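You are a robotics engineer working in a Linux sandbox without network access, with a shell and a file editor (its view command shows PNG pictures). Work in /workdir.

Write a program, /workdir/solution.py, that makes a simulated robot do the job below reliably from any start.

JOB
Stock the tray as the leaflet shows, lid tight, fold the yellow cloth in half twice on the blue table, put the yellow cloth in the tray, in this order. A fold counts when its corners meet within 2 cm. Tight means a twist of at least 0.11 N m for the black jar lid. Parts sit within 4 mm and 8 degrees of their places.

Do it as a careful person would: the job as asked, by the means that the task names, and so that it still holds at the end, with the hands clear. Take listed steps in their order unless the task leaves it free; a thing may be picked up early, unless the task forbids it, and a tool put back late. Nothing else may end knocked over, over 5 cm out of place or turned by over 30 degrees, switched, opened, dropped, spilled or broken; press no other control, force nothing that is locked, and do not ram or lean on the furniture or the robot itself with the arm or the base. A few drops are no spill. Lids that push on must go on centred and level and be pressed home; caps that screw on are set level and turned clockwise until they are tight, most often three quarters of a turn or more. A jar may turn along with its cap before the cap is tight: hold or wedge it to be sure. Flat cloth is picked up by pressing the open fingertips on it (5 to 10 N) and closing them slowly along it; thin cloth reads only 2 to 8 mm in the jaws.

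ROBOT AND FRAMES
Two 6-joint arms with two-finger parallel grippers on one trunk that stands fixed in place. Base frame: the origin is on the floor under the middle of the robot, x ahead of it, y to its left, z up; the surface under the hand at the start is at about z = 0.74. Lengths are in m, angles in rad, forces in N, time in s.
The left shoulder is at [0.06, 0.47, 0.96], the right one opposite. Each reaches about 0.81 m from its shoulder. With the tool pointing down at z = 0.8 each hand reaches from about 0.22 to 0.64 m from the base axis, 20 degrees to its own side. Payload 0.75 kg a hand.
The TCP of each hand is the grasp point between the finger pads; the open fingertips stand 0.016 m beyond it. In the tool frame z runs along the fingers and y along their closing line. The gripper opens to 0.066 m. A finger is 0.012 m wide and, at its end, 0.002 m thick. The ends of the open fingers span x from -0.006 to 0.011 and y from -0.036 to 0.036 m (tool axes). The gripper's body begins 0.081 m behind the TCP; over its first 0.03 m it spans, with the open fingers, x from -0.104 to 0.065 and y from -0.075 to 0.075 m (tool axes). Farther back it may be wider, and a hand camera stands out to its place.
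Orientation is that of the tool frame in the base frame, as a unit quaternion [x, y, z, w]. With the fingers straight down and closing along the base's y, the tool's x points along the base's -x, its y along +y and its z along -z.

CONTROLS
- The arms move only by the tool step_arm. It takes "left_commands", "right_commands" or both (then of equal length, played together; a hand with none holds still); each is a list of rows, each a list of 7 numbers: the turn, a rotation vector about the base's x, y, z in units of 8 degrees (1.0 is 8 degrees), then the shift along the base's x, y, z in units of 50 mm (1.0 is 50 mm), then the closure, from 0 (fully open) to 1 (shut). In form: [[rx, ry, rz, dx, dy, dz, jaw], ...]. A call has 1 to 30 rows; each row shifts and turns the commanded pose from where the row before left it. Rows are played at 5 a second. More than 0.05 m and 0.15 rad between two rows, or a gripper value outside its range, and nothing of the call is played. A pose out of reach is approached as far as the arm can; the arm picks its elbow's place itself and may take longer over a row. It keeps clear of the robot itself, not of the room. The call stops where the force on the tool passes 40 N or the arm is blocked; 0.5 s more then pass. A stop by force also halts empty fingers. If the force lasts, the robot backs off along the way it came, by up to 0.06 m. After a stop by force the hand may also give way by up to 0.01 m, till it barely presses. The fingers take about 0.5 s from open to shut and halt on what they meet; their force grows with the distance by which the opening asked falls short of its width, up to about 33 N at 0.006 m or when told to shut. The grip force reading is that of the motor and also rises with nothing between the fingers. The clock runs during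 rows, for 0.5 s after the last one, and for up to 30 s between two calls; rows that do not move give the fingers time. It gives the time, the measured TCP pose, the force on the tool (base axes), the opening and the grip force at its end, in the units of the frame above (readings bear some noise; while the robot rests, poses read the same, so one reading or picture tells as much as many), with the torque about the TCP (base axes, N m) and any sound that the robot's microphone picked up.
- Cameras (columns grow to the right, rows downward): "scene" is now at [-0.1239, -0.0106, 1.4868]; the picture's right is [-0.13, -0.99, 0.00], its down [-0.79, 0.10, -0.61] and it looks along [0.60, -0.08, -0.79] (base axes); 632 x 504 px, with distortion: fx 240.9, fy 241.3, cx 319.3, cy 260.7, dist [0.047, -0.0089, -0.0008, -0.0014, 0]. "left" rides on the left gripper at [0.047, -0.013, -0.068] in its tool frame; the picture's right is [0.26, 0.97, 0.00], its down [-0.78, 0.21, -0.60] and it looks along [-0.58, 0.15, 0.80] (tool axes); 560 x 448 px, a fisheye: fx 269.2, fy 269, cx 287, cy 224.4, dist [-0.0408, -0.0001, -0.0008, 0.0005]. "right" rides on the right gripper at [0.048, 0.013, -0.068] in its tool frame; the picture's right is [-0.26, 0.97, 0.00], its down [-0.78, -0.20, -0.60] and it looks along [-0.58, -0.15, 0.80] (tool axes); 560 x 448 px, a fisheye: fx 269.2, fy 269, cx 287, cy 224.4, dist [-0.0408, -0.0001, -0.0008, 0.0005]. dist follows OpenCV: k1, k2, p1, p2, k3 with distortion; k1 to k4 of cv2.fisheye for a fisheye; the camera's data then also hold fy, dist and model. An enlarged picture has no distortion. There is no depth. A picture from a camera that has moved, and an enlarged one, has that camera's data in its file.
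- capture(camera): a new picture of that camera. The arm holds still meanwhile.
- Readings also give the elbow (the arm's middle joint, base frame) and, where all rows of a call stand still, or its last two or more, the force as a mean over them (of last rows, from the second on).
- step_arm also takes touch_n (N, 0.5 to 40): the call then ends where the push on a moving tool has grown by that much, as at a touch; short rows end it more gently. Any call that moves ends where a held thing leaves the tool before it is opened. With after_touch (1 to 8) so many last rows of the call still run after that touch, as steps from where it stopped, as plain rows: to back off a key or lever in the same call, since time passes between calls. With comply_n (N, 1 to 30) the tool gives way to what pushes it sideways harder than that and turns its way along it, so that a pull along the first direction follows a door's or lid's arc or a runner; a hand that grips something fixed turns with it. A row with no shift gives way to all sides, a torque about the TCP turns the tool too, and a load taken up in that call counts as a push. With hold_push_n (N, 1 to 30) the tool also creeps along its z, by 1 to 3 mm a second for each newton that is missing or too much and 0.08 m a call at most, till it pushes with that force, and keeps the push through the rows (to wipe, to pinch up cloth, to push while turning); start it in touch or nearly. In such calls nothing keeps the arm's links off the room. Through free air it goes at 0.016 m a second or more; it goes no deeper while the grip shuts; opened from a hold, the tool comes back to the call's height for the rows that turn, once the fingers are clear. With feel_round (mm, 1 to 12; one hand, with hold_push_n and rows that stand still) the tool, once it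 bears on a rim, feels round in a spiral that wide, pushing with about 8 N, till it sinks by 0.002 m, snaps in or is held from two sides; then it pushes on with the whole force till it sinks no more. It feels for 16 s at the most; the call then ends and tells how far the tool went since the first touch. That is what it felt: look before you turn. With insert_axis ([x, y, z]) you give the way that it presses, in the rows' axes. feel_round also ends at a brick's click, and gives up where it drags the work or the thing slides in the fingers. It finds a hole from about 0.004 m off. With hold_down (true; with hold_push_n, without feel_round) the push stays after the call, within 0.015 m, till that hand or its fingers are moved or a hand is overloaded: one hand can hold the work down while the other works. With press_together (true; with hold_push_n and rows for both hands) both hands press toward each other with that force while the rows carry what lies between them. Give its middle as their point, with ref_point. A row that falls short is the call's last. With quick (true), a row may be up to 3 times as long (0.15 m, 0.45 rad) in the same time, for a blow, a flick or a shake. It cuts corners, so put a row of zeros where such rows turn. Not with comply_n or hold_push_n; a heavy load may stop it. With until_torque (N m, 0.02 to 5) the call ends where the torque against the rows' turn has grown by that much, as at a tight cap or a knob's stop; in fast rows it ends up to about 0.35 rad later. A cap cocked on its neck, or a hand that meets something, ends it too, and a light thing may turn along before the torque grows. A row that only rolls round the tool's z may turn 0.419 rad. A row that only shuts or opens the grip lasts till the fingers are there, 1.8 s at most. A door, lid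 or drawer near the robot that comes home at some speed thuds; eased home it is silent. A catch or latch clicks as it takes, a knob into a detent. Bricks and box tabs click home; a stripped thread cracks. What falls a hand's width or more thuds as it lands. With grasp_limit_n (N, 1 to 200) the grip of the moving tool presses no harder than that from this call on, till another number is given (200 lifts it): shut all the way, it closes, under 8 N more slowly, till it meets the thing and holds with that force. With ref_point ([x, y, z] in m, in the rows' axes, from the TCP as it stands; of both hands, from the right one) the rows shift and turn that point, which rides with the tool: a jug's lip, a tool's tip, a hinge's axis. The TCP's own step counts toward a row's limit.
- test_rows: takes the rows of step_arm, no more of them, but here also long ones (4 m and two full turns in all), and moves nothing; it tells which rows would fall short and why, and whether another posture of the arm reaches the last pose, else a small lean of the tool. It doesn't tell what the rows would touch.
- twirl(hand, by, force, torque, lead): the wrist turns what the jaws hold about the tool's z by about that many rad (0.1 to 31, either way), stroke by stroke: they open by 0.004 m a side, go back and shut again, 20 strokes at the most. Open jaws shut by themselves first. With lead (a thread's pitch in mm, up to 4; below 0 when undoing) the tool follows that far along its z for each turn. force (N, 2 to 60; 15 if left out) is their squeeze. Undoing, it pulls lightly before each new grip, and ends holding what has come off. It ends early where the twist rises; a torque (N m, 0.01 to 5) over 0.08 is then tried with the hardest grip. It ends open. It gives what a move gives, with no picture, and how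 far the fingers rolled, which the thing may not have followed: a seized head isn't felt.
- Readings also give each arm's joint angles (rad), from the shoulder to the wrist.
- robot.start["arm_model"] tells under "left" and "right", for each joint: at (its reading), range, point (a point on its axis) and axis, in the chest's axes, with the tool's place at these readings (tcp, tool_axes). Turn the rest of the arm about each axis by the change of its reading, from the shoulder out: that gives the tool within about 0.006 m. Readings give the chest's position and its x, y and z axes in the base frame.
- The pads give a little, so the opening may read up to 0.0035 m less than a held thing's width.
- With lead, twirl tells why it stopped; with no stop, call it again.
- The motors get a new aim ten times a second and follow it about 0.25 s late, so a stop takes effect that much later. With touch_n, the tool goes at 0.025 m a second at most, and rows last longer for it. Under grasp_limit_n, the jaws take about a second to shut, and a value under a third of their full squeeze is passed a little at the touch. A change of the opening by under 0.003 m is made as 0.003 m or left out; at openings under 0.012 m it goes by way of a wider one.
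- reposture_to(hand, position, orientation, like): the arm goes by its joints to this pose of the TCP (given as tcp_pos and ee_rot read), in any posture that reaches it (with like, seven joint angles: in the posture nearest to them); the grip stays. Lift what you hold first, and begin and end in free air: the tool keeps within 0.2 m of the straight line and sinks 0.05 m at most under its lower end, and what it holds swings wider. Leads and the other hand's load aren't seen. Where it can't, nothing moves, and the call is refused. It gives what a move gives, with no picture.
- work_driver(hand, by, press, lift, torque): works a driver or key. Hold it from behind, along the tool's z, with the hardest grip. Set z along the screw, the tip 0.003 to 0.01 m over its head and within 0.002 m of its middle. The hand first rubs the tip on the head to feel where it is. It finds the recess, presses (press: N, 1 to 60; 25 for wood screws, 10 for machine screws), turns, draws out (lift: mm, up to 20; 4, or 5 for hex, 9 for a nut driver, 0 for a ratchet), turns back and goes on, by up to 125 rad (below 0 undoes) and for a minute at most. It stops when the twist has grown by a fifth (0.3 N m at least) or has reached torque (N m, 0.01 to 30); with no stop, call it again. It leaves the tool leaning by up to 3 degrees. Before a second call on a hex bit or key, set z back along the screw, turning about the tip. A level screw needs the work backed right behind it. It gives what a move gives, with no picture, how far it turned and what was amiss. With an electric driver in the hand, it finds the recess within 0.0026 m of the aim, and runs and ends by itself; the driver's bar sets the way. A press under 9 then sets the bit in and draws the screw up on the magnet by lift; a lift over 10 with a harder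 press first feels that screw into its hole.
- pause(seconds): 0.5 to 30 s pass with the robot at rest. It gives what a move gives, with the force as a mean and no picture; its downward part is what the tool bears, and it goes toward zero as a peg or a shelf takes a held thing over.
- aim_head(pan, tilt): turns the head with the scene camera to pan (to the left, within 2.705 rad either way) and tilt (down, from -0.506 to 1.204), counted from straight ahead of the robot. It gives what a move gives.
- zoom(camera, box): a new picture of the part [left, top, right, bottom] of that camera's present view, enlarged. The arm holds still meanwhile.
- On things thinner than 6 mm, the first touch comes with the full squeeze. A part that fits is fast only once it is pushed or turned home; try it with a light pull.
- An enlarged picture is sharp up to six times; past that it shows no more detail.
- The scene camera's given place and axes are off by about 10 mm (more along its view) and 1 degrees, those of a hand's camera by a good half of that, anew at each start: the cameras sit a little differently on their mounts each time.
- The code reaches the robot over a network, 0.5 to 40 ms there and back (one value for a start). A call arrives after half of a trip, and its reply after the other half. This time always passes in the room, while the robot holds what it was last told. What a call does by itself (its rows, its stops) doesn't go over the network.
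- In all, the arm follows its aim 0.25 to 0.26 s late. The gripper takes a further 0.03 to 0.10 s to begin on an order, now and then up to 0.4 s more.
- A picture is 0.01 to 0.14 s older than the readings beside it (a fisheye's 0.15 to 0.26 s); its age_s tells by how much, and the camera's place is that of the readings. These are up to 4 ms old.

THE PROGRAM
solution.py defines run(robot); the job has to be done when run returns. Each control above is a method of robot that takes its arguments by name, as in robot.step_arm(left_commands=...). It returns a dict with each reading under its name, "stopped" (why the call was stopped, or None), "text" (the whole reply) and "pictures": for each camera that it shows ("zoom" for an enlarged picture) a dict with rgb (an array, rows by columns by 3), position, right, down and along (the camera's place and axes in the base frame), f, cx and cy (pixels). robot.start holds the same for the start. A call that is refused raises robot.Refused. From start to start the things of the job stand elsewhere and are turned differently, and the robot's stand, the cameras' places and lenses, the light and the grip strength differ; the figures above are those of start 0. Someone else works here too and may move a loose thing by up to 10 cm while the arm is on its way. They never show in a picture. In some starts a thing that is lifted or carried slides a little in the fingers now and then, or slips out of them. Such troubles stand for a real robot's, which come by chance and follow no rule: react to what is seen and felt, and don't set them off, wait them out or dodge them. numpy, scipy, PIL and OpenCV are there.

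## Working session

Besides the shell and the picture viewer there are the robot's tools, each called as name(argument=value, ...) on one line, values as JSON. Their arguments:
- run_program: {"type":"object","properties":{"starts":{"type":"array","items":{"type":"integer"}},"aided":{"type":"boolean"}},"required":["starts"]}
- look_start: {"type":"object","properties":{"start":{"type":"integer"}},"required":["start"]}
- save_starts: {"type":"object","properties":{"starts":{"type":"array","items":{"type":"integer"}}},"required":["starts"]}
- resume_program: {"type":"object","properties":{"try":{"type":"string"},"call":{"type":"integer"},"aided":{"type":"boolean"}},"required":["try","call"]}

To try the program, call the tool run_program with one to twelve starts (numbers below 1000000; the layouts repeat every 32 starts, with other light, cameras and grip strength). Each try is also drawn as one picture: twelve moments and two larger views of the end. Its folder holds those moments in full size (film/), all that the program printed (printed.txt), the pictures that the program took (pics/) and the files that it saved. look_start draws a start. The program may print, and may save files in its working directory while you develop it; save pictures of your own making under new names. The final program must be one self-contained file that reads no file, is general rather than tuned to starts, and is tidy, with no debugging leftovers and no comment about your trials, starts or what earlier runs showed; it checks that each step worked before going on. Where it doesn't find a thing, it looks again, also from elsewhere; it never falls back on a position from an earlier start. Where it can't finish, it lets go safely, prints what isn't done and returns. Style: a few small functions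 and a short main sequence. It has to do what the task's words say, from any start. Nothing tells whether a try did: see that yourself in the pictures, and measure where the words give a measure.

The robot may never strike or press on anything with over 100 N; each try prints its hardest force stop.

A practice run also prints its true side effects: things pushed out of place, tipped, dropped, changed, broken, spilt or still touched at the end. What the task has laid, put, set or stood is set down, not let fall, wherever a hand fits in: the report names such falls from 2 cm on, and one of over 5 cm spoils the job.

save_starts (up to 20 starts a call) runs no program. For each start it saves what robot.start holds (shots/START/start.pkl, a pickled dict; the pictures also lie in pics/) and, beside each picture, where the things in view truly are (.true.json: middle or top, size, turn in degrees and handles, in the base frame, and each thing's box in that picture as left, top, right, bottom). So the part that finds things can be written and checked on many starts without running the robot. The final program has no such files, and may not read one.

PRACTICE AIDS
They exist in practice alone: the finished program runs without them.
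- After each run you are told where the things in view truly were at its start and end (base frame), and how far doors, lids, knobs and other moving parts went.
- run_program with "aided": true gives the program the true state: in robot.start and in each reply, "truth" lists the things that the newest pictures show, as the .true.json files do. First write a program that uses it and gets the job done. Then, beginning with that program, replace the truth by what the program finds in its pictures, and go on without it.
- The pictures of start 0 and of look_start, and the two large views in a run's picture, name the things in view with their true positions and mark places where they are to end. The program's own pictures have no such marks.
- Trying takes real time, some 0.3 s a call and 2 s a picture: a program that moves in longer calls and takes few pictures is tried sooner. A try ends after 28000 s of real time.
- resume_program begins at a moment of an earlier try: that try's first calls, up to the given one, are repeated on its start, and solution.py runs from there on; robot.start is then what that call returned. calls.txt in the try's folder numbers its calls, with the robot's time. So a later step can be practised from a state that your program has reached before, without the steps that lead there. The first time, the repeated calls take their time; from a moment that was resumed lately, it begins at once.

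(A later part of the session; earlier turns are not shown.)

```bash
cd /workdir && cat src/80_cloth.py src/85_handling.py src/90_main.py
```

```text
# ---------------------------------------------------------------- seeing the cloth

SIDE, THICK = 0.32, 0.002  # of the square cloth
INSET = 0.011  # how far from a corner its edge is pinched

Spot = namedtuple("Spot", "at out layers rim")  # a place on the rim, the way out from there, and the rim round it
Tip = namedtuple("Tip", "at sides doubt")  # the doubt is under 1.5 for a true corner lying flat


class End(namedtuple("End", "pose width flaw corners")):
    """A square end of the cloth: x points out of its middle, and the flaw is how far it is from square."""

    def place(self, side, inset, back=0.0):
        """The place this far along the end from its left (1) or right (-1) corner, and so far back from it."""
        return self.corners[side] + inset * unit(self.corners[-side] - self.corners[side]) - back * self.pose[:3, 0]


class Outline:
    """The cloth's outline on the table in one picture."""

    def __init__(self, bench, view, centre=(0.53, 0.1), radius=0.46, layers=1):
        grid = plane_grid(np.subtract(centre[:2], radius), np.add(centre[:2], radius), 0.001, TABLE + THICK * layers)
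        pixels = view.project(grid)
        rgb = sample(view.plain, pixels)
        yellow = (rgb[..., 0] + rgb[..., 1] - 2 * rgb[..., 2]) / (rgb.sum(-1) + 15) > 0.13
        shown = view.contains(pixels) & bench.on_table(grid, 0.002) & ~bench.tray.covers(grid - (0.012, 0, 0), 0.014)
        yellow = cv2.morphologyEx(np.uint8(yellow & shown & (rgb.sum(-1) > 75)), cv2.MORPH_OPEN, np.ones((2, 2)), anchor=(0, 0))
        rims = cv2.findContours(largest(yellow > 0), cv2.RETR_EXTERNAL, cv2.CHAIN_APPROX_NONE)[0]
        if not rims or len(rims[0]) < 100:
            raise Trouble("the cloth was not found")
        j, i = rims[0][:, 0].T
        self.share, self.centre = cv2.contourArea(rims[0]) / 1e6 / SIDE ** 2, grid[i, j].mean(0)
        free = cv2.erode(np.uint8(shown), np.ones((5, 5)), borderValue=0)[i, j] & ~view.hidden(grid[i, j])
        along = np.cumsum(np.r_[0, length(np.diff(cv2.blur(grid[i, j], (1, 5)), axis=0))])
        even = np.searchsorted(along, np.arange(0, along[-1], 0.001))
        self.points, self.free, self.view, self.layers = grid[i, j][even], free[even] > 0, view, layers

    def tips(self):
        """The outline's pointed places."""
        points = self.points
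        before, after = np.roll(points, 12, 0) - points, np.roll(points, -12, 0) - points
        sharp = (unit(before) * unit(after)).sum(1)
        peaks = sharp == np.max([np.roll(sharp, k) for k in range(-10, 11)], 0)
        for k in np.flatnonzero(peaks & (sharp > -0.7) & (np.cross(before, after)[:, 2] < 0)):
            arms = [(k + way * np.arange(4, 24)) % len(points) for way in (1, -1)]
            if self.free[np.concatenate(arms)].all():
                middles = np.array([points[arm].mean(0) for arm in arms])
                sides = unit([np.linspace(-1, 1, len(arm)) @ (points[arm] - points[k]) for arm in arms])
                bent = max(np.cross(points[arm] - middle, side)[:, 2].std() for arm, middle, side in zip(arms, middles, sides))
                meet = middles[0] + sides[0] * np.linalg.lstsq(sides.T * [1, -1], middles[1] - middles[0], rcond=None)[0][0]
                blunt, angle = length(points - meet).min(), np.degrees(np.arccos(np.clip(sides[0] @ sides[1], -1, 1)))
                at = meet if blunt < 0.003 else points[k]
                doubt = max(blunt + 2 * bent - 0.003, 0) / 0.002 + abs(angle - 90) / 10 + self.creases(at, sides)
                yield Tip(at, sides, doubt)

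    def creases(self, at, sides):
        """How strongly shadows of folds or other layers show just inside a tip."""
        patch = at + plane_grid((0.004, 0.004), (0.036, 0.036), 0.001, 0)[..., :2] @ sides
        shade = np.log(blur(sample(self.view.rgb, self.view.project(patch))[..., :2].sum(-1), 1.5) + 1)
        return np.clip((np.percentile(np.hypot(*np.gradient(shade)), 95) - 0.01) / 0.015, 0, 2.5)

    def spot(self, at, out, around=0.045):
        return Spot(at, out, self.layers, self.points[length(self.points - at) < around][::round(around / 0.015)])

    def spots(self, tip):
        """The two places beside a tip where the fingers can close along one of its sides."""
        wide = max(abs(np.cross(*tip.sides)[2]), 0.6)
        return [self.spot(tip.at + INSET / wide * edge, -side) for edge, side in (tip.sides, tip.sides[::-1])]

    def on_end(self, end, side, inset):
        return self.spot(self.points[length(self.points - end.place(side, inset, -0.005)).argmin()], end.pose[:3, 0])

    def beside(self, tip, far):
        """The two places on the rim this far from a tip."""
        k = length(self.points - tip.at).argmin()
        runs = [self.points[(k + round(way * far * 1000) + np.array([-15, 0, 15])) % len(self.points)] for way in (1, -1)]
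        return [self.spot(at, unit(np.cross(after - before, UP))) for before, at, after in runs]

    def bulge(self, start, end):
        """How far the rim keeps from the straight line between two of its places."""
        return cKDTree(self.points).query(np.linspace(start, end, 12)[2:-2])[0].max()

    def shift_of(self, spot):
        """How far the rim round a spot has to be shifted to lie on this outline, and how well it then does."""
        shifts = plane_grid((-0.03, -0.03), (0.03, 0.03), 0.001, 0).reshape(-1, 3)
        rim = spot.rim[self.view.contains(self.view.project(spot.rim))]
        misses = np.minimum(cKDTree(self.points).query(rim + shifts[:, None])[0], 0.006).mean(1)
        best = (misses + 0.02 * length(shifts)).argmin()
        return shifts[best], misses[best]

    def end(self, out, depth=0.1):
        """The best fit of a square end that faces about this way."""
        fits = []
        for turn in np.radians(bearing(out) + np.arange(-40, 40.1, 0.5)):
            x, y, _ = apply(frame(turn=-turn * UP), self.points).T
            x, y = x[x > x.max() - depth], y[x > x.max() - depth]
            front, left, right = (np.median(v[v > v.max() - 0.015]) for v in (x, y, -y))
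            misses = np.abs([x - front, y - left, y + right]).min(0)
            pose = frame(turn=turn * UP) @ frame((front, (left - right) / 2, self.centre[2]))
            fits.append((np.minimum(misses, 0.008).mean(), pose, left + right))
        _, pose, width = min(fits, key=lambda fit: fit[0])
        edge = [(0, y, 0) for y in np.linspace(-width, width, 30) / 2] + [(-0.035, y / 2, 0) for y in (-width, width)]
        corners = {side: self.points[(self.points @ (pose[:3, 0] + side * pose[1, 1] * pose[:3, 1])).argmax()] for side in (1, -1)}
        return End(pose, width, cKDTree(self.points).query(apply(pose, edge))[0].max(), corners)


def see_cloth(bench, layers=1):
    return Outline(bench, bench.look(bench.spot(0.2, 0.3), 0.33), layers=layers)


# ---------------------------------------------------------------- handling the cloth

SPANS = {1: 0.03, 2: 0.049, 4: 0.04}  # by layers: how far apart the fingers are set down for a pinch
PRELOAD = 2
HEMS = {1: {1: 0.024, -1: 0.024}, 2: {1: 0.026, -1: 0.013}}  # by layers and side: how far from its corner an end is pinched
SPRING = {1: 0.012, 2: 0.007}  # by layers: how far a pinched end reaches beyond the fingers when they let go
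TILT = 45  # fingers that point along the cloth by so many degrees leave less of a kink in it


class Pick(namedtuple("Pick", "cost spot pose span")):
    """A tool pose from which the fingers, set down a span apart, pinch the cloth at a spot."""

    def moved(self, by):
        return self._replace(pose=shifted(self.pose, by), spot=self.spot._replace(at=self.spot.at + by, rim=self.spot.rim + by))


def fingertips(arm):
    return apply(arm.pose, TIPS)


def level(point, height=0.0):
    return np.r_[point[:2], TABLE + height]


def holding(*arms):
    return all(arm.closure == 1 and arm.width > 0.0008 for arm in arms)


def heading_of(arm, turn=0.0):
    """The hand's heading after turning it by some degrees, as far as its wrist can roll all over the table."""
    ahead = bearing(arm.pose[:3, 3] - arm.shoulder)
    heading = ahead + wrapped(bearing(np.cross(arm.pose[:3, 1], UP)) - ahead) + turn
    return np.clip(heading, -130 - 35 * arm.sign, 130 - 35 * arm.sign)


def reaching(arm, grip, out=None):
    """Tool pose for this pose of the fingertips, tilted outward as far as the reach needs."""
    axis = unit(np.cross(grip[:3, 3] - arm.shoulder if out is None else out, UP))
    poses = [nudged(grip, np.r_[0, 0, 0, np.radians(tilt) * axis]) @ frame(-TIPS) for tilt in range(0, 75, 3)]
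    return next((pose for pose in poses if arm.stretch(pose) < REACH - 0.018), poses[-1])


def carry(grips, way, speed=0.2, out=None):
    """Take the cloth through the poses of the way, in which `grips` gives each hand's fingertips."""
    def misses(pose):
        return max(length(fingertips(arm) - (pose @ grip)[:3, 3]) for arm, grip in grips.items())

    for _ in range(3):  # near the end of its reach, an arm's own friction can stop a move
        stopped = together({arm: [reaching(arm, pose @ grip, out) for pose in way] for arm, grip in grips.items()}, speed)
        if not holding(*grips) or not stopped and misses(way[-1]) < 0.015:
            break
        way = way[np.argmin([misses(pose) for pose in way]):]
    if not holding(*grips) or misses(way[-1]) > 0.025:
        raise Trouble("the cloth could not be carried")


def draw_along(arm, points, turn=0.0, speed=0.2):
    carry({arm: tool((0, 0, 0), heading_of(arm, turn))}, [frame(point) for point in points], speed)


def pinching(bench, arm, spot, heading, lean, things):
    """A way to close the fingers over the rim at a spot, with the outer one on the table."""
    span, rise = SPANS[spot.layers], THICK * (spot.layers - 0.4)
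    centre = frame(level(spot.at + (0.008 - span / 2) * spot.out, rise / 2), rise / span * np.cross(UP, spot.out))
    toe = TIPS + (np.clip(lean / 800, -0.006, 0.007), 0, 0)  # a leaning finger stands on its corner
    pose = centre @ tool((0, 0, 0), heading, lean) @ frame(-toe)
    roll = abs(wrapped(heading - bearing(spot.at - arm.shoulder))) / 90
    cost = effort(arm, pose, span, things) if bench.on_table(spot.at + 0.008 * spot.out) else np.inf
    return Pick(cost + abs(lean) / 12 + roll ** 2 + max(arm.stretch(pose) - 0.57, 0) * 100, spot, pose, span)


def best_pinching(bench, arm, spots, headings=None, leans=(0, 10, 20, -10, -20, 28, 36)):
    things, best = bench.obstacles(), Pick(np.inf, None, None, None)
    for lean in leans:
        for spot in spots if abs(lean) / 12 < best.cost else ():
            picks = [pinching(bench, arm, spot, heading, lean, things) for heading in headings or bearing(spot.out) + np.array([90, -90])]
            best = min(best, *picks, key=lambda pick: pick.cost)
    return best


def bearing_down(*arms, sliding=None):
    """Options of a move that presses straight down: the soft arms are aimed aslant, but not along a way of sliding."""
    aslant = sum(unit(arm.give(-UP)) for arm in arms)
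    return {"hold_push_n": 6, "insert_axis": unit(aslant if sliding is None else aslant - sliding * (sliding @ aslant)).tolist()}


def sweep(arm, spot):
    """Bear down on the open fingertips and close them, while the inner one keeps its place and the outer one the table."""
    arm.play(arm.rest(5), **bearing_down(arm))
    start, span, arm.drive[1] = arm.pose, arm.width, 1
    inward, rise = np.array([0, -np.sign(start[:3, 1] @ spot.out), 0]) / 2, THICK * (spot.layers - 0.4)
    pivot = frame(apply(start, TIPS + span * inward) + arm.give(-PRELOAD * spot.out))
    widths = np.linspace(span, 0, 10)
    rolls = [rise * (1 / max(width, 0.018) - 1 / max(span, 0.018)) * np.cross(UP, spot.out) for width in widths]
    poses = [pivot @ frame(turn=roll) @ frame(turn=turn_of(start)) @ frame(-TIPS - width * inward) for width, roll in zip(widths, rolls)]
    rows, arm.closure = arm.rows(poses + poses[-1:], [1] * 11), 1.0
    rows = [row[:6] + [closure_for(width)] for row, width in zip(rows, [span, *widths])]
    stopped = arm.play(rows + arm.rest(2), **bearing_down(arm, sliding=spot.out))
    trace("sweep", arm.side, arm.width, "moved", np.round(1000 * (fingertips(arm) - apply(start, TIPS)), 1), "of", round(500 * span), arm.force, (stopped or "")[:40])  #DEV
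    if arm.width > 0.012:
        arm.closure = closure_for(arm.width)


def pinch(bench, arm, pick, most=OPEN):
    """Pinch the cloth up where the hand's camera finds the spot; gives whether the hand holds it."""
    for attempt in range(3 * (pick.cost < np.inf)):
        arm.closure = closure_for(pick.span)
        bench.travel(arm, arm.within_reach(pick.pose @ frame((0, 0, -0.09))))
        radius = length(pick.spot.rim - pick.spot.at).max() + 0.06
        shift, miss = Outline(bench, arm.look(), pick.spot.at, radius, pick.spot.layers).shift_of(pick.spot)
        trace("spot", arm.side, pick.spot.at, np.round(shift * 1000), round(miss * 1000, 1))  #DEV
        if miss > 0.0045:
            break
        pick = pick.moved(shift)
        arm.move(raised(pick.pose, 0.03))
        arm.lower(shifted(pick.pose, unit(arm.give(UP)) * (0.004 + 0.001 * pick.spot.layers)))
        for _ in range(2):
            if arm.closure < 1:
                sweep(arm, pick.spot)
        trace("off", np.round(1000 * (fingertips(arm) - apply(pick.pose, TIPS) + pick.span / 2 * pick.spot.out), 1))  #DEV
        arm.rise(0.008)
        arm.look(); trace("pinch", arm.side, pick.spot.at, round(bearing(pick.spot.out)), np.round(pick.pose[:3, 2], 2), "width", arm.width, attempt, "tips", fingertips(arm), "truth", cloth_truth(arm))  #DEV
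        if holding(arm) and (arm.width < most or attempt):
            return True
        pick = pick.moved(-0.006 * (not holding(arm)) * pick.spot.out)
        release(arm, width=pick.span)
    return False


def pinch_all(bench, picks):
    return all(pinch(bench, arm, pick) for arm, pick in picks.items())


def release(*arms, width=0.04, back=0.045):
    for arm in arms:
        arm.closure = closure_for(width)
    poses = {arm: raised(arm.pose, width / 2 * abs(arm.pose[2, 1])) for arm in arms}  # a tilted hand's lower finger sinks
    together({arm: [pose] * 4 + [arm.within_reach(raised(pose @ frame(-back * UP), up)) for up in (0, 0.07)]
              for arm, pose in poses.items()}, 0.12)


def put_down(bench):
    """Whatever the hands still hold of the cloth, lay it on the free table."""
    for arm in bench.arms[::-1]:
        if holding(arm) and not (arm is bench.right and holding(bench.left)):
            way = [level(fingertips(arm), 0.4), bench.spot(0.12, 0.15, 0.4), bench.spot(0.25, 0.22 + 0.1 * arm.sign, 0.04)]
            together({arm: [reaching(arm, tool(point, heading_of(arm))) for point in way]})
        release(arm)
        bench.park(arm)


def aside(bench, y, least):
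    """How far from the tray to work so as to be at this y between the arms, but at least so far."""
    return max(y - bench.spot(0, 0)[1], least)


def between(bench):
    """The level pose between the two pinches whose y axis points from the right one to the left one."""
< truncated lines 269-298 >
...] = [next((pose for pose in poses if clearance(pose, 0.05, things) > 0.008), arm.pose)]
    together(paths, 0.12)
    release(bench.right)


# ---------------------------------------------------------------- spreading the cloth

# two tips and the picks to take them: none for a left hand that keeps its hold, only the left one's to fetch the right tip
Chord = namedtuple("Chord", "cost picks left right")


def shake_out(bench, anchor):
    """Lift the cloth by a tip with the left hand, let it hang, and draw it out on the table, keeping hold.

    What lies farthest from where it was held before (the anchor) is likely to be a corner. Gives the tip's doubt."""
    arm, way, outline = bench.left, unit(bench.spot(0.3, 0.4) - bench.spot(0, 0)), see_cloth(bench)
    tips, choices = list(outline.tips()), []
    fars = [0.2 if anchor is None else length(tip.at - anchor) for tip in tips]
    for tip, far in zip(tips, fars):
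        pick = best_pinching(bench, arm, outline.spots(tip))
        doubt = min(tip.doubt, 1) if far > max(0.25, max(fars) - 0.02) else tip.doubt + 1
        choices.append((pick.cost / 4 + doubt + 5 * (far < 0.12), doubt, pick))
    for _, doubt, pick in sorted(choices, key=lambda c: c[0])[:4]:
        if pinch(bench, arm, pick):
            start = bench.spot(0.03, aside(bench, -0.135, 0.02))
            draw_along(arm, [level(fingertips(arm), 0.04), level((pick.spot.at + outline.centre) / 2, 0.25)])
            path = [(0.12, 0.48), (0, 0.48), (0.03, 0.44), (0.13, 0.39), (0.29, 0.23), (0.445, 0.04), (0.465, 0.02)]
            turn = wrapped(2 * (bearing(way) - bearing(pick.spot.out))) / 2
            draw_along(arm, [level(start + far * way, z) for far, z in path], turn, 0.17)
            return doubt
    raise Trouble("the cloth could not be picked up")


def hands_apart(one, other):
    return all(hand_distance(apply(inv(a) @ b, BODY), OPEN).min() > 0.02 for a, b in ((one, other), (other, one)))


def chords(bench, outline, anchor, known):
    """Pairs of places by which the cloth may hang open. What is `known` of a tip counts more than its looks."""
    left, right = bench.arms
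    tips = [tip._replace(doubt=min([tip.doubt, 3] + [k.doubt for k in known if length(k.at - tip.at) < 0.06]))
            for tip in outline.tips()]
    lefts = [({left: best_pinching(bench, left, outline.spots(tip))}, tip) for tip in tips] + [({}, anchor)] * bool(anchor)
    for fetching, tip in lefts[:len(tips)]:
        pick = best_pinching(bench, right, outline.spots(tip))
        for picks, other in lefts:
            far, doubts = length(other.at - tip.at), tip.doubt + min(other.doubt, 3)
            if far > 0.35 and other is anchor and outline.share < 0.7:  # opposite corners would fold it in two
                side = best_pinching(bench, right, outline.beside(tip, 0.09))
                yield Chord(side.cost / 4 + doubts + 2, {right: side}, other, tip._replace(doubt=3))
            if 0.18 < far < 0.35:
                cost = sum(p.cost / 4 + 1.5 for p in picks.values()) + np.clip(3 * (1 - outline.share), 0.3, 1.5) * doubts
                cost += abs(far - 0.305) / 0.04 + outline.bulge(tip.at, other.at) / 0.01 + 4 * (far < 0.29 and outline.share > 0.6)
                if not known:
                    yield Chord(cost + fetching[left].cost / 4 + 3.5, fetching, other, tip)
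                if cost + pick.cost < np.inf and (other.at - tip.at) @ bench.desk[:3, 1] > -0.05:
                    if hands_apart(pick.pose, picks[left].pose if picks else left.pose):
                        yield Chord(cost + pick.cost / 4, {**picks, right: pick}, other, tip)


def fetch(bench, chord):
    """Draw the tip in the left hand to where the right one can take it; gives the places of the chord's tips then."""
    arm, goal = bench.left, bench.spot(0.06, aside(bench, -0.1, 0.07))
    away = chord.left.at - goal
    turn = wrapped(2 * (bearing(away) - bearing(chord.picks[arm].spot.out))) / 2
    draw_along(arm, [level(fingertips(arm), 0.04), level(goal + 0.03 * unit(away), 0.04), level(goal, 0.015)], turn, 0.15)
    release(arm)
    return [chord.right._replace(at=goal), chord.left._replace(at=goal + unit(away) * min(length(away), 0.3))]


def free_edge(bench, outline):
    """The picks at the two ends of the cloth's near edge, if that lies flat, whole and within reach."""
    end = outline.end(-bench.desk[:3, 0], 0.06)
    trace("step", round(outline.share, 2), "end", round(end.width, 3), round(end.flaw, 3), round(bearing(end.pose[:3, 0])))  #DEV
    if outline.share > 0.6 and abs(end.width - SIDE) < 0.028 and end.flaw < 0.02:
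        picks = {arm: best_pinching(bench, arm, [outline.on_end(end, arm.sign, HEMS[1][arm.sign])], [bearing(end.pose[:3, 0]) + 90 * arm.sign])
                 for arm in bench.arms}
        return picks if all(pick.cost < np.inf for pick in picks.values()) else None


def spread(bench):
    """Open the cloth out until one of its edges lies free towards the robot; gives the picks at its two ends."""
    left, doubt, lays, known = bench.left, 3, 0, []
    for _ in range(18):
        bench.park(*[arm for arm in bench.arms if not holding(arm)])
        outline, anchor = see_cloth(bench), Tip(level(fingertips(left)), None, doubt) if holding(left) else None
        snap(bench, "spread", outline)  #DEV
        edge = free_edge(bench, outline)
        good = [chord for chord in chords(bench, outline, anchor, known) if chord.cost < 11] if not edge and lays < 4 else []
        chord, known = min(good, key=lambda chord: chord.cost, default=None), []
        trace("chord", *((round(chord.cost, 1), {a.side: p.spot.at.round(2)[:2] for a, p in chord.picks.items()}, round(chord.left.doubt, 1), round(chord.right.doubt, 1)) if chord else ()))  #DEV
        if anchor and (not chord or left in chord.picks):
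            release(left)
        if edge:
            return edge
        if not chord:
            bench.park()
            doubt, lays = shake_out(bench, anchor and anchor.at), 0
        elif not pinch_all(bench, chord.picks):
            release(*chord.picks)
            lays += 0.5
        elif bench.right not in chord.picks:
            known, lays = fetch(bench, chord), lays + 0.5
        else:
            margin, drop = (0.05, 0.29) if chord.right.doubt < 2 or outline.share > 0.7 else (0.1, 0.26)
            lay_out(bench, aside(bench, -0.11, margin), drop)
            set_down(bench)
            doubt, lays = chord.left.doubt + 0.5, lays + 1
    raise Trouble("the cloth could not be spread out")


# ---------------------------------------------------------------- folding the cloth

def fold(bench, end, layers, tilt, leans):
    """Bring the held corners down on those of this end and let go; gives the cloth's outline."""
    out, turn, grips = end.pose[:3, 0], frame(turn=turn_of(end.pose)) @ frame(turn=(0, np.radians(tilt), 0)), {}
    for arm, lean in zip(bench.arms, leans):
        at = frame(level(end.place(arm.sign, HEMS[layers][arm.sign], SPRING[layers])))
        grips[arm] = at @ turn @ tool((0, 0, 0), 90 * arm.sign, lean)
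    far = (end.pose[:3, 3] - between(bench)[:3, 3]) @ out
    path = (0.26, 0.05), (0.205, 0.095), (0.14, 0.115), (0.05, 0.065), (0.015, 0.018 + 0.004 * layers)
    way = [frame(z * UP - x * out) for x, z in path if x < far - 0.02]
    trace("aim", layers, [end.corners[s].round(4).tolist() for s in (1, -1)], round(bearing(out)))  #DEV
    carry(grips, way[:-1], 0.1, bench.desk[:3, 0]); way = way[-1:]; snap(bench, "over"); [trace("eye", a.side, a.look() and 0) for a in bench.arms]  #DEV
    carry(grips, way, 0.1, bench.desk[:3, 0])
    carry(grips, [frame((0.004 + 0.004 * layers) * UP)], 0.05, bench.desk[:3, 0])
    snap(bench, "held")  #DEV
    release(*grips, width=SPANS[layers], back=0.02)
    bench.park()
    return see_cloth(bench, 2 * layers)


def first_fold(bench):
    """Lay the cloth out by one edge and bring that back onto the one that trails."""
    if not pinch_all(bench, spread(bench)):
        raise Trouble("the cloth could not be picked up")
    span = min(length(fingertips(bench.left) - fingertips(bench.right)) + 0.004, SIDE - sum(HEMS[1].values()))
    grips = {arm: tool((0, arm.sign * span / 2, 0), -90 * arm.sign) for arm in bench.arms}
    lay(bench, grips, aside(bench, 0.06, 0.2), 0.3, max(TRUNK[0] + 0.16 - bench.desk[0, 3], 0.025) + 0.24, TILT)
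    outline = see_cloth(bench)
    end = outline.end(-between(bench)[:3, 0])
    snap(bench, "lay", outline)  #DEV
    trace("trailing", 1, round(end.width, 3), round(end.flaw, 3), round(bearing(end.pose[:3, 0])), end.pose[:3, 3].round(4))  #DEV
    if abs(end.width - SIDE) > 0.02 or end.flaw > 0.022 or apply(inv(end.pose), between(bench)[:3, 3])[0] > -0.195:
        raise Trouble("the cloth did not lie flat")
    outline = fold(bench, end, 1, TILT, (0, 0))
    snap(bench, "fold1", outline)  #DEV
    return outline


def bear_on(bench, grips, width):
    """Press on the cloth with the fingertips at these poses, so far apart."""
    for arm, grip in grips.items():
        arm.closure, pose = closure_for(width), reaching(arm, grip)
        bench.travel(arm, arm.within_reach(raised(pose, 0.035)))
        arm.lower(raised(pose, 0.006))
    play_both({arm: arm.rest(5) for arm in grips}, **bearing_down(*grips))
    for arm in grips:
        arm.drive[1] = 1
        trace("bear", arm.side, fingertips(arm), np.round(1000 * (fingertips(arm) - grips[arm][:3, 3]), 1), arm.force)  #DEV


def lift(*arms):
    together({arm: [arm.within_reach(raised(arm.pose, 0.05))] for arm in arms}, 0.12)


def turn_strip(bench, outline):
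    """Slide the strip round under two fingertips, till its right end faces the robot."""
    start = outline.end(-bench.desk[:3, 0], 0.1).pose @ frame((-SIDE / 4, 0, 0), np.pi * UP)
    goal = frame(bench.spot(0.185, aside(bench, 0.02, 0.13), start[2, 3] - TABLE), turn_of(bench.desk) - np.pi / 2 * UP)
    grips = {bench.left: tool((-0.04, 0.11, 0), 90), bench.right: tool((0, -0.12, 0), 170)}
    bear_on(bench, {arm: start @ grip for arm, grip in grips.items()}, 0)
    way = [nudged(start, gap(start, goal) * [min(1.4 * part, 1), part ** 2, 1, 1, 1, part]) for part in np.linspace(0, 1, 7)[1:]]
    spots = {arm: shifted(grip, apply(inv(start), fingertips(arm)) - grip[:3, 3]) for arm, grip in grips.items()}
    together({arm: [reaching(arm, pose @ grip) for pose in way] for arm, grip in spots.items()}, 0.11, **bearing_down(*grips, sliding=np.eye(3)[0]))
    lift(*grips)
    bench.park()
    outline = see_cloth(bench, 2)
    snap(bench, "turned", outline)  #DEV
    return outline


def second_fold(bench, outline):
    """Draw the strip nearer by its near end and bring that over onto the far one, with the hands leaning apart."""
    (left, right), near = bench.arms, outline.end(-bench.desk[:3, 0], 0.25)
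    ahead = bearing(near.pose[:3, 0]) + 180
    trace("strip", round(outline.share, 3), round(near.width, 3), round(near.flaw, 3), round(ahead), [near.corners[s].round(4).tolist() for s in (1, -1)])  #DEV
    for arm, leans, most in (left, (0, -6), 0.0055), (right, (-8, -14, -20, -26), OPEN):
        spot = outline.on_end(near, arm.sign, HEMS[2][arm.sign])
        if not pinch(bench, arm, best_pinching(bench, arm, [spot], [ahead + 90 * arm.sign], leans), most):
            raise Trouble("the cloth could not be picked up")
        if arm is left:
            left.move(tool(fingertips(left), ahead + 90, -26) @ frame(-TIPS), speed=0.15)
    start, span = between(bench)[:3, 3], near.width - sum(HEMS[2].values())
    grips = {arm: tool((0, arm.sign * span / 2, 0), 90 * arm.sign, -22) for arm in bench.arms}
    carry(grips, [frame(level((x, start[1]), z), turn_of(bench.desk)) for x, z in ((start[0] - 0.015, 0.05), (TRUNK[0] + 0.035, 0.08))], 0.08)
    outline = see_cloth(bench, 2)
    far = outline.end(bench.desk[:3, 0], 0.08)
    snap(bench, "gathered", outline)  #DEV
    trace("trailing", 2, round(far.width, 3), round(far.flaw, 3), round(bearing(far.pose[:3, 0])), far.pose[:3, 3].round(4))  #DEV
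    outline = fold(bench, far, 2, 24, (-24, -12))
    snap(bench, "fold2", outline)  #DEV
    return outline


def stow(bench, outline):
    """Draw the folded cloth by its last crease round and over the tray's wall, so that its layers stay flat."""
    arm, end = bench.right, outline.end(-bench.desk[:3, 0])
    spot = outline.on_end(end, 1, end.width / 2)
    if not pinch(bench, arm, best_pinching(bench, arm, [spot], [bearing(spot.out) - 90], (12, 20, 28, 36, 44))):
        raise Trouble("the folded cloth could not be picked up")
    snap(bench, "stow1")  #DEV
    well, height = bench.tray.pose @ frame((*Tray.WELL, 0)), 0.055
    (x, y, _), yaw = apply(inv(well), spot.at - SIDE / 4 * spot.out), np.radians(wrapped(bearing(spot.out) - bearing(-well[:3, 0])))
    way = [frame((x - x * np.sin(a), y - x + x * np.cos(a), height), (yaw * (1 - a / 1.57) + a) * UP) for a in np.linspace(0, 1.57, 6)]
    way += [frame((0, y, z), 1.57 * UP) for y, z in ((0.03, height), (-0.005, 0.02))]
    for part in (way[:2], way[2:]):
        carry({arm: tool((0.032 - SIDE / 4, 0, 0), 90, 12)}, [well @ pose for pose in part], 0.08)
    release(arm, width=0.05)
    bench.park()
    snap(bench, "end")  #DEV
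# ---------------------------------------------------------------- the job

def set_up(bench):
    bench.park()
    bench.find_tray()
    bench.calibrate()
    bench.map_table()


def fold_and_stow(bench):
    """Fold the cloth twice and put it in the tray; whatever goes wrong, spread it out and begin again."""
    bench.heap = bench.heap[:0]
    for attempts_left in reversed(range(4)):
        try:
            checkpoint(bench, "cloth")  #DEV
            strip = turn_strip(bench, first_fold(bench))
            checkpoint(bench, "turned")  #DEV
            packet = second_fold(bench, strip)
            checkpoint(bench, "fold2")  #DEV
            return stow(bench, packet)
        except Trouble as trouble:
            trace("trouble", trouble); snap(bench, "trouble")  #DEV
            if not attempts_left:
                raise trouble
            put_down(bench)


def run(robot):
    robot = Rec(robot)  #DEV
    bench = Bench(robot)
    jar, lid, *others = bench.parts
    steps = [("find the tray", set_up), ("stock the jar", stock, jar), ("set its lid on", stock, lid), ("tighten the lid", tighten, lid),
             *[("stock the " + part.name, stock, part) for part in others], ("fold the cloth and put it in the tray", fold_and_stow)]
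    while steps:
        _, step, *things = steps[0]
        try:
            step(bench, *things)
        except (Trouble, robot.Refused) as trouble:
            print(f"Stopped: {trouble}. Not done: " + "; ".join(name for name, *_ in steps))
            return put_down(bench)
        trace("done", steps[0][0]); report() if "stick" in steps[0][0] else 0; checkpoint(bench, "step")  #DEV
        steps.pop(0)
    print("The job is done.")
```

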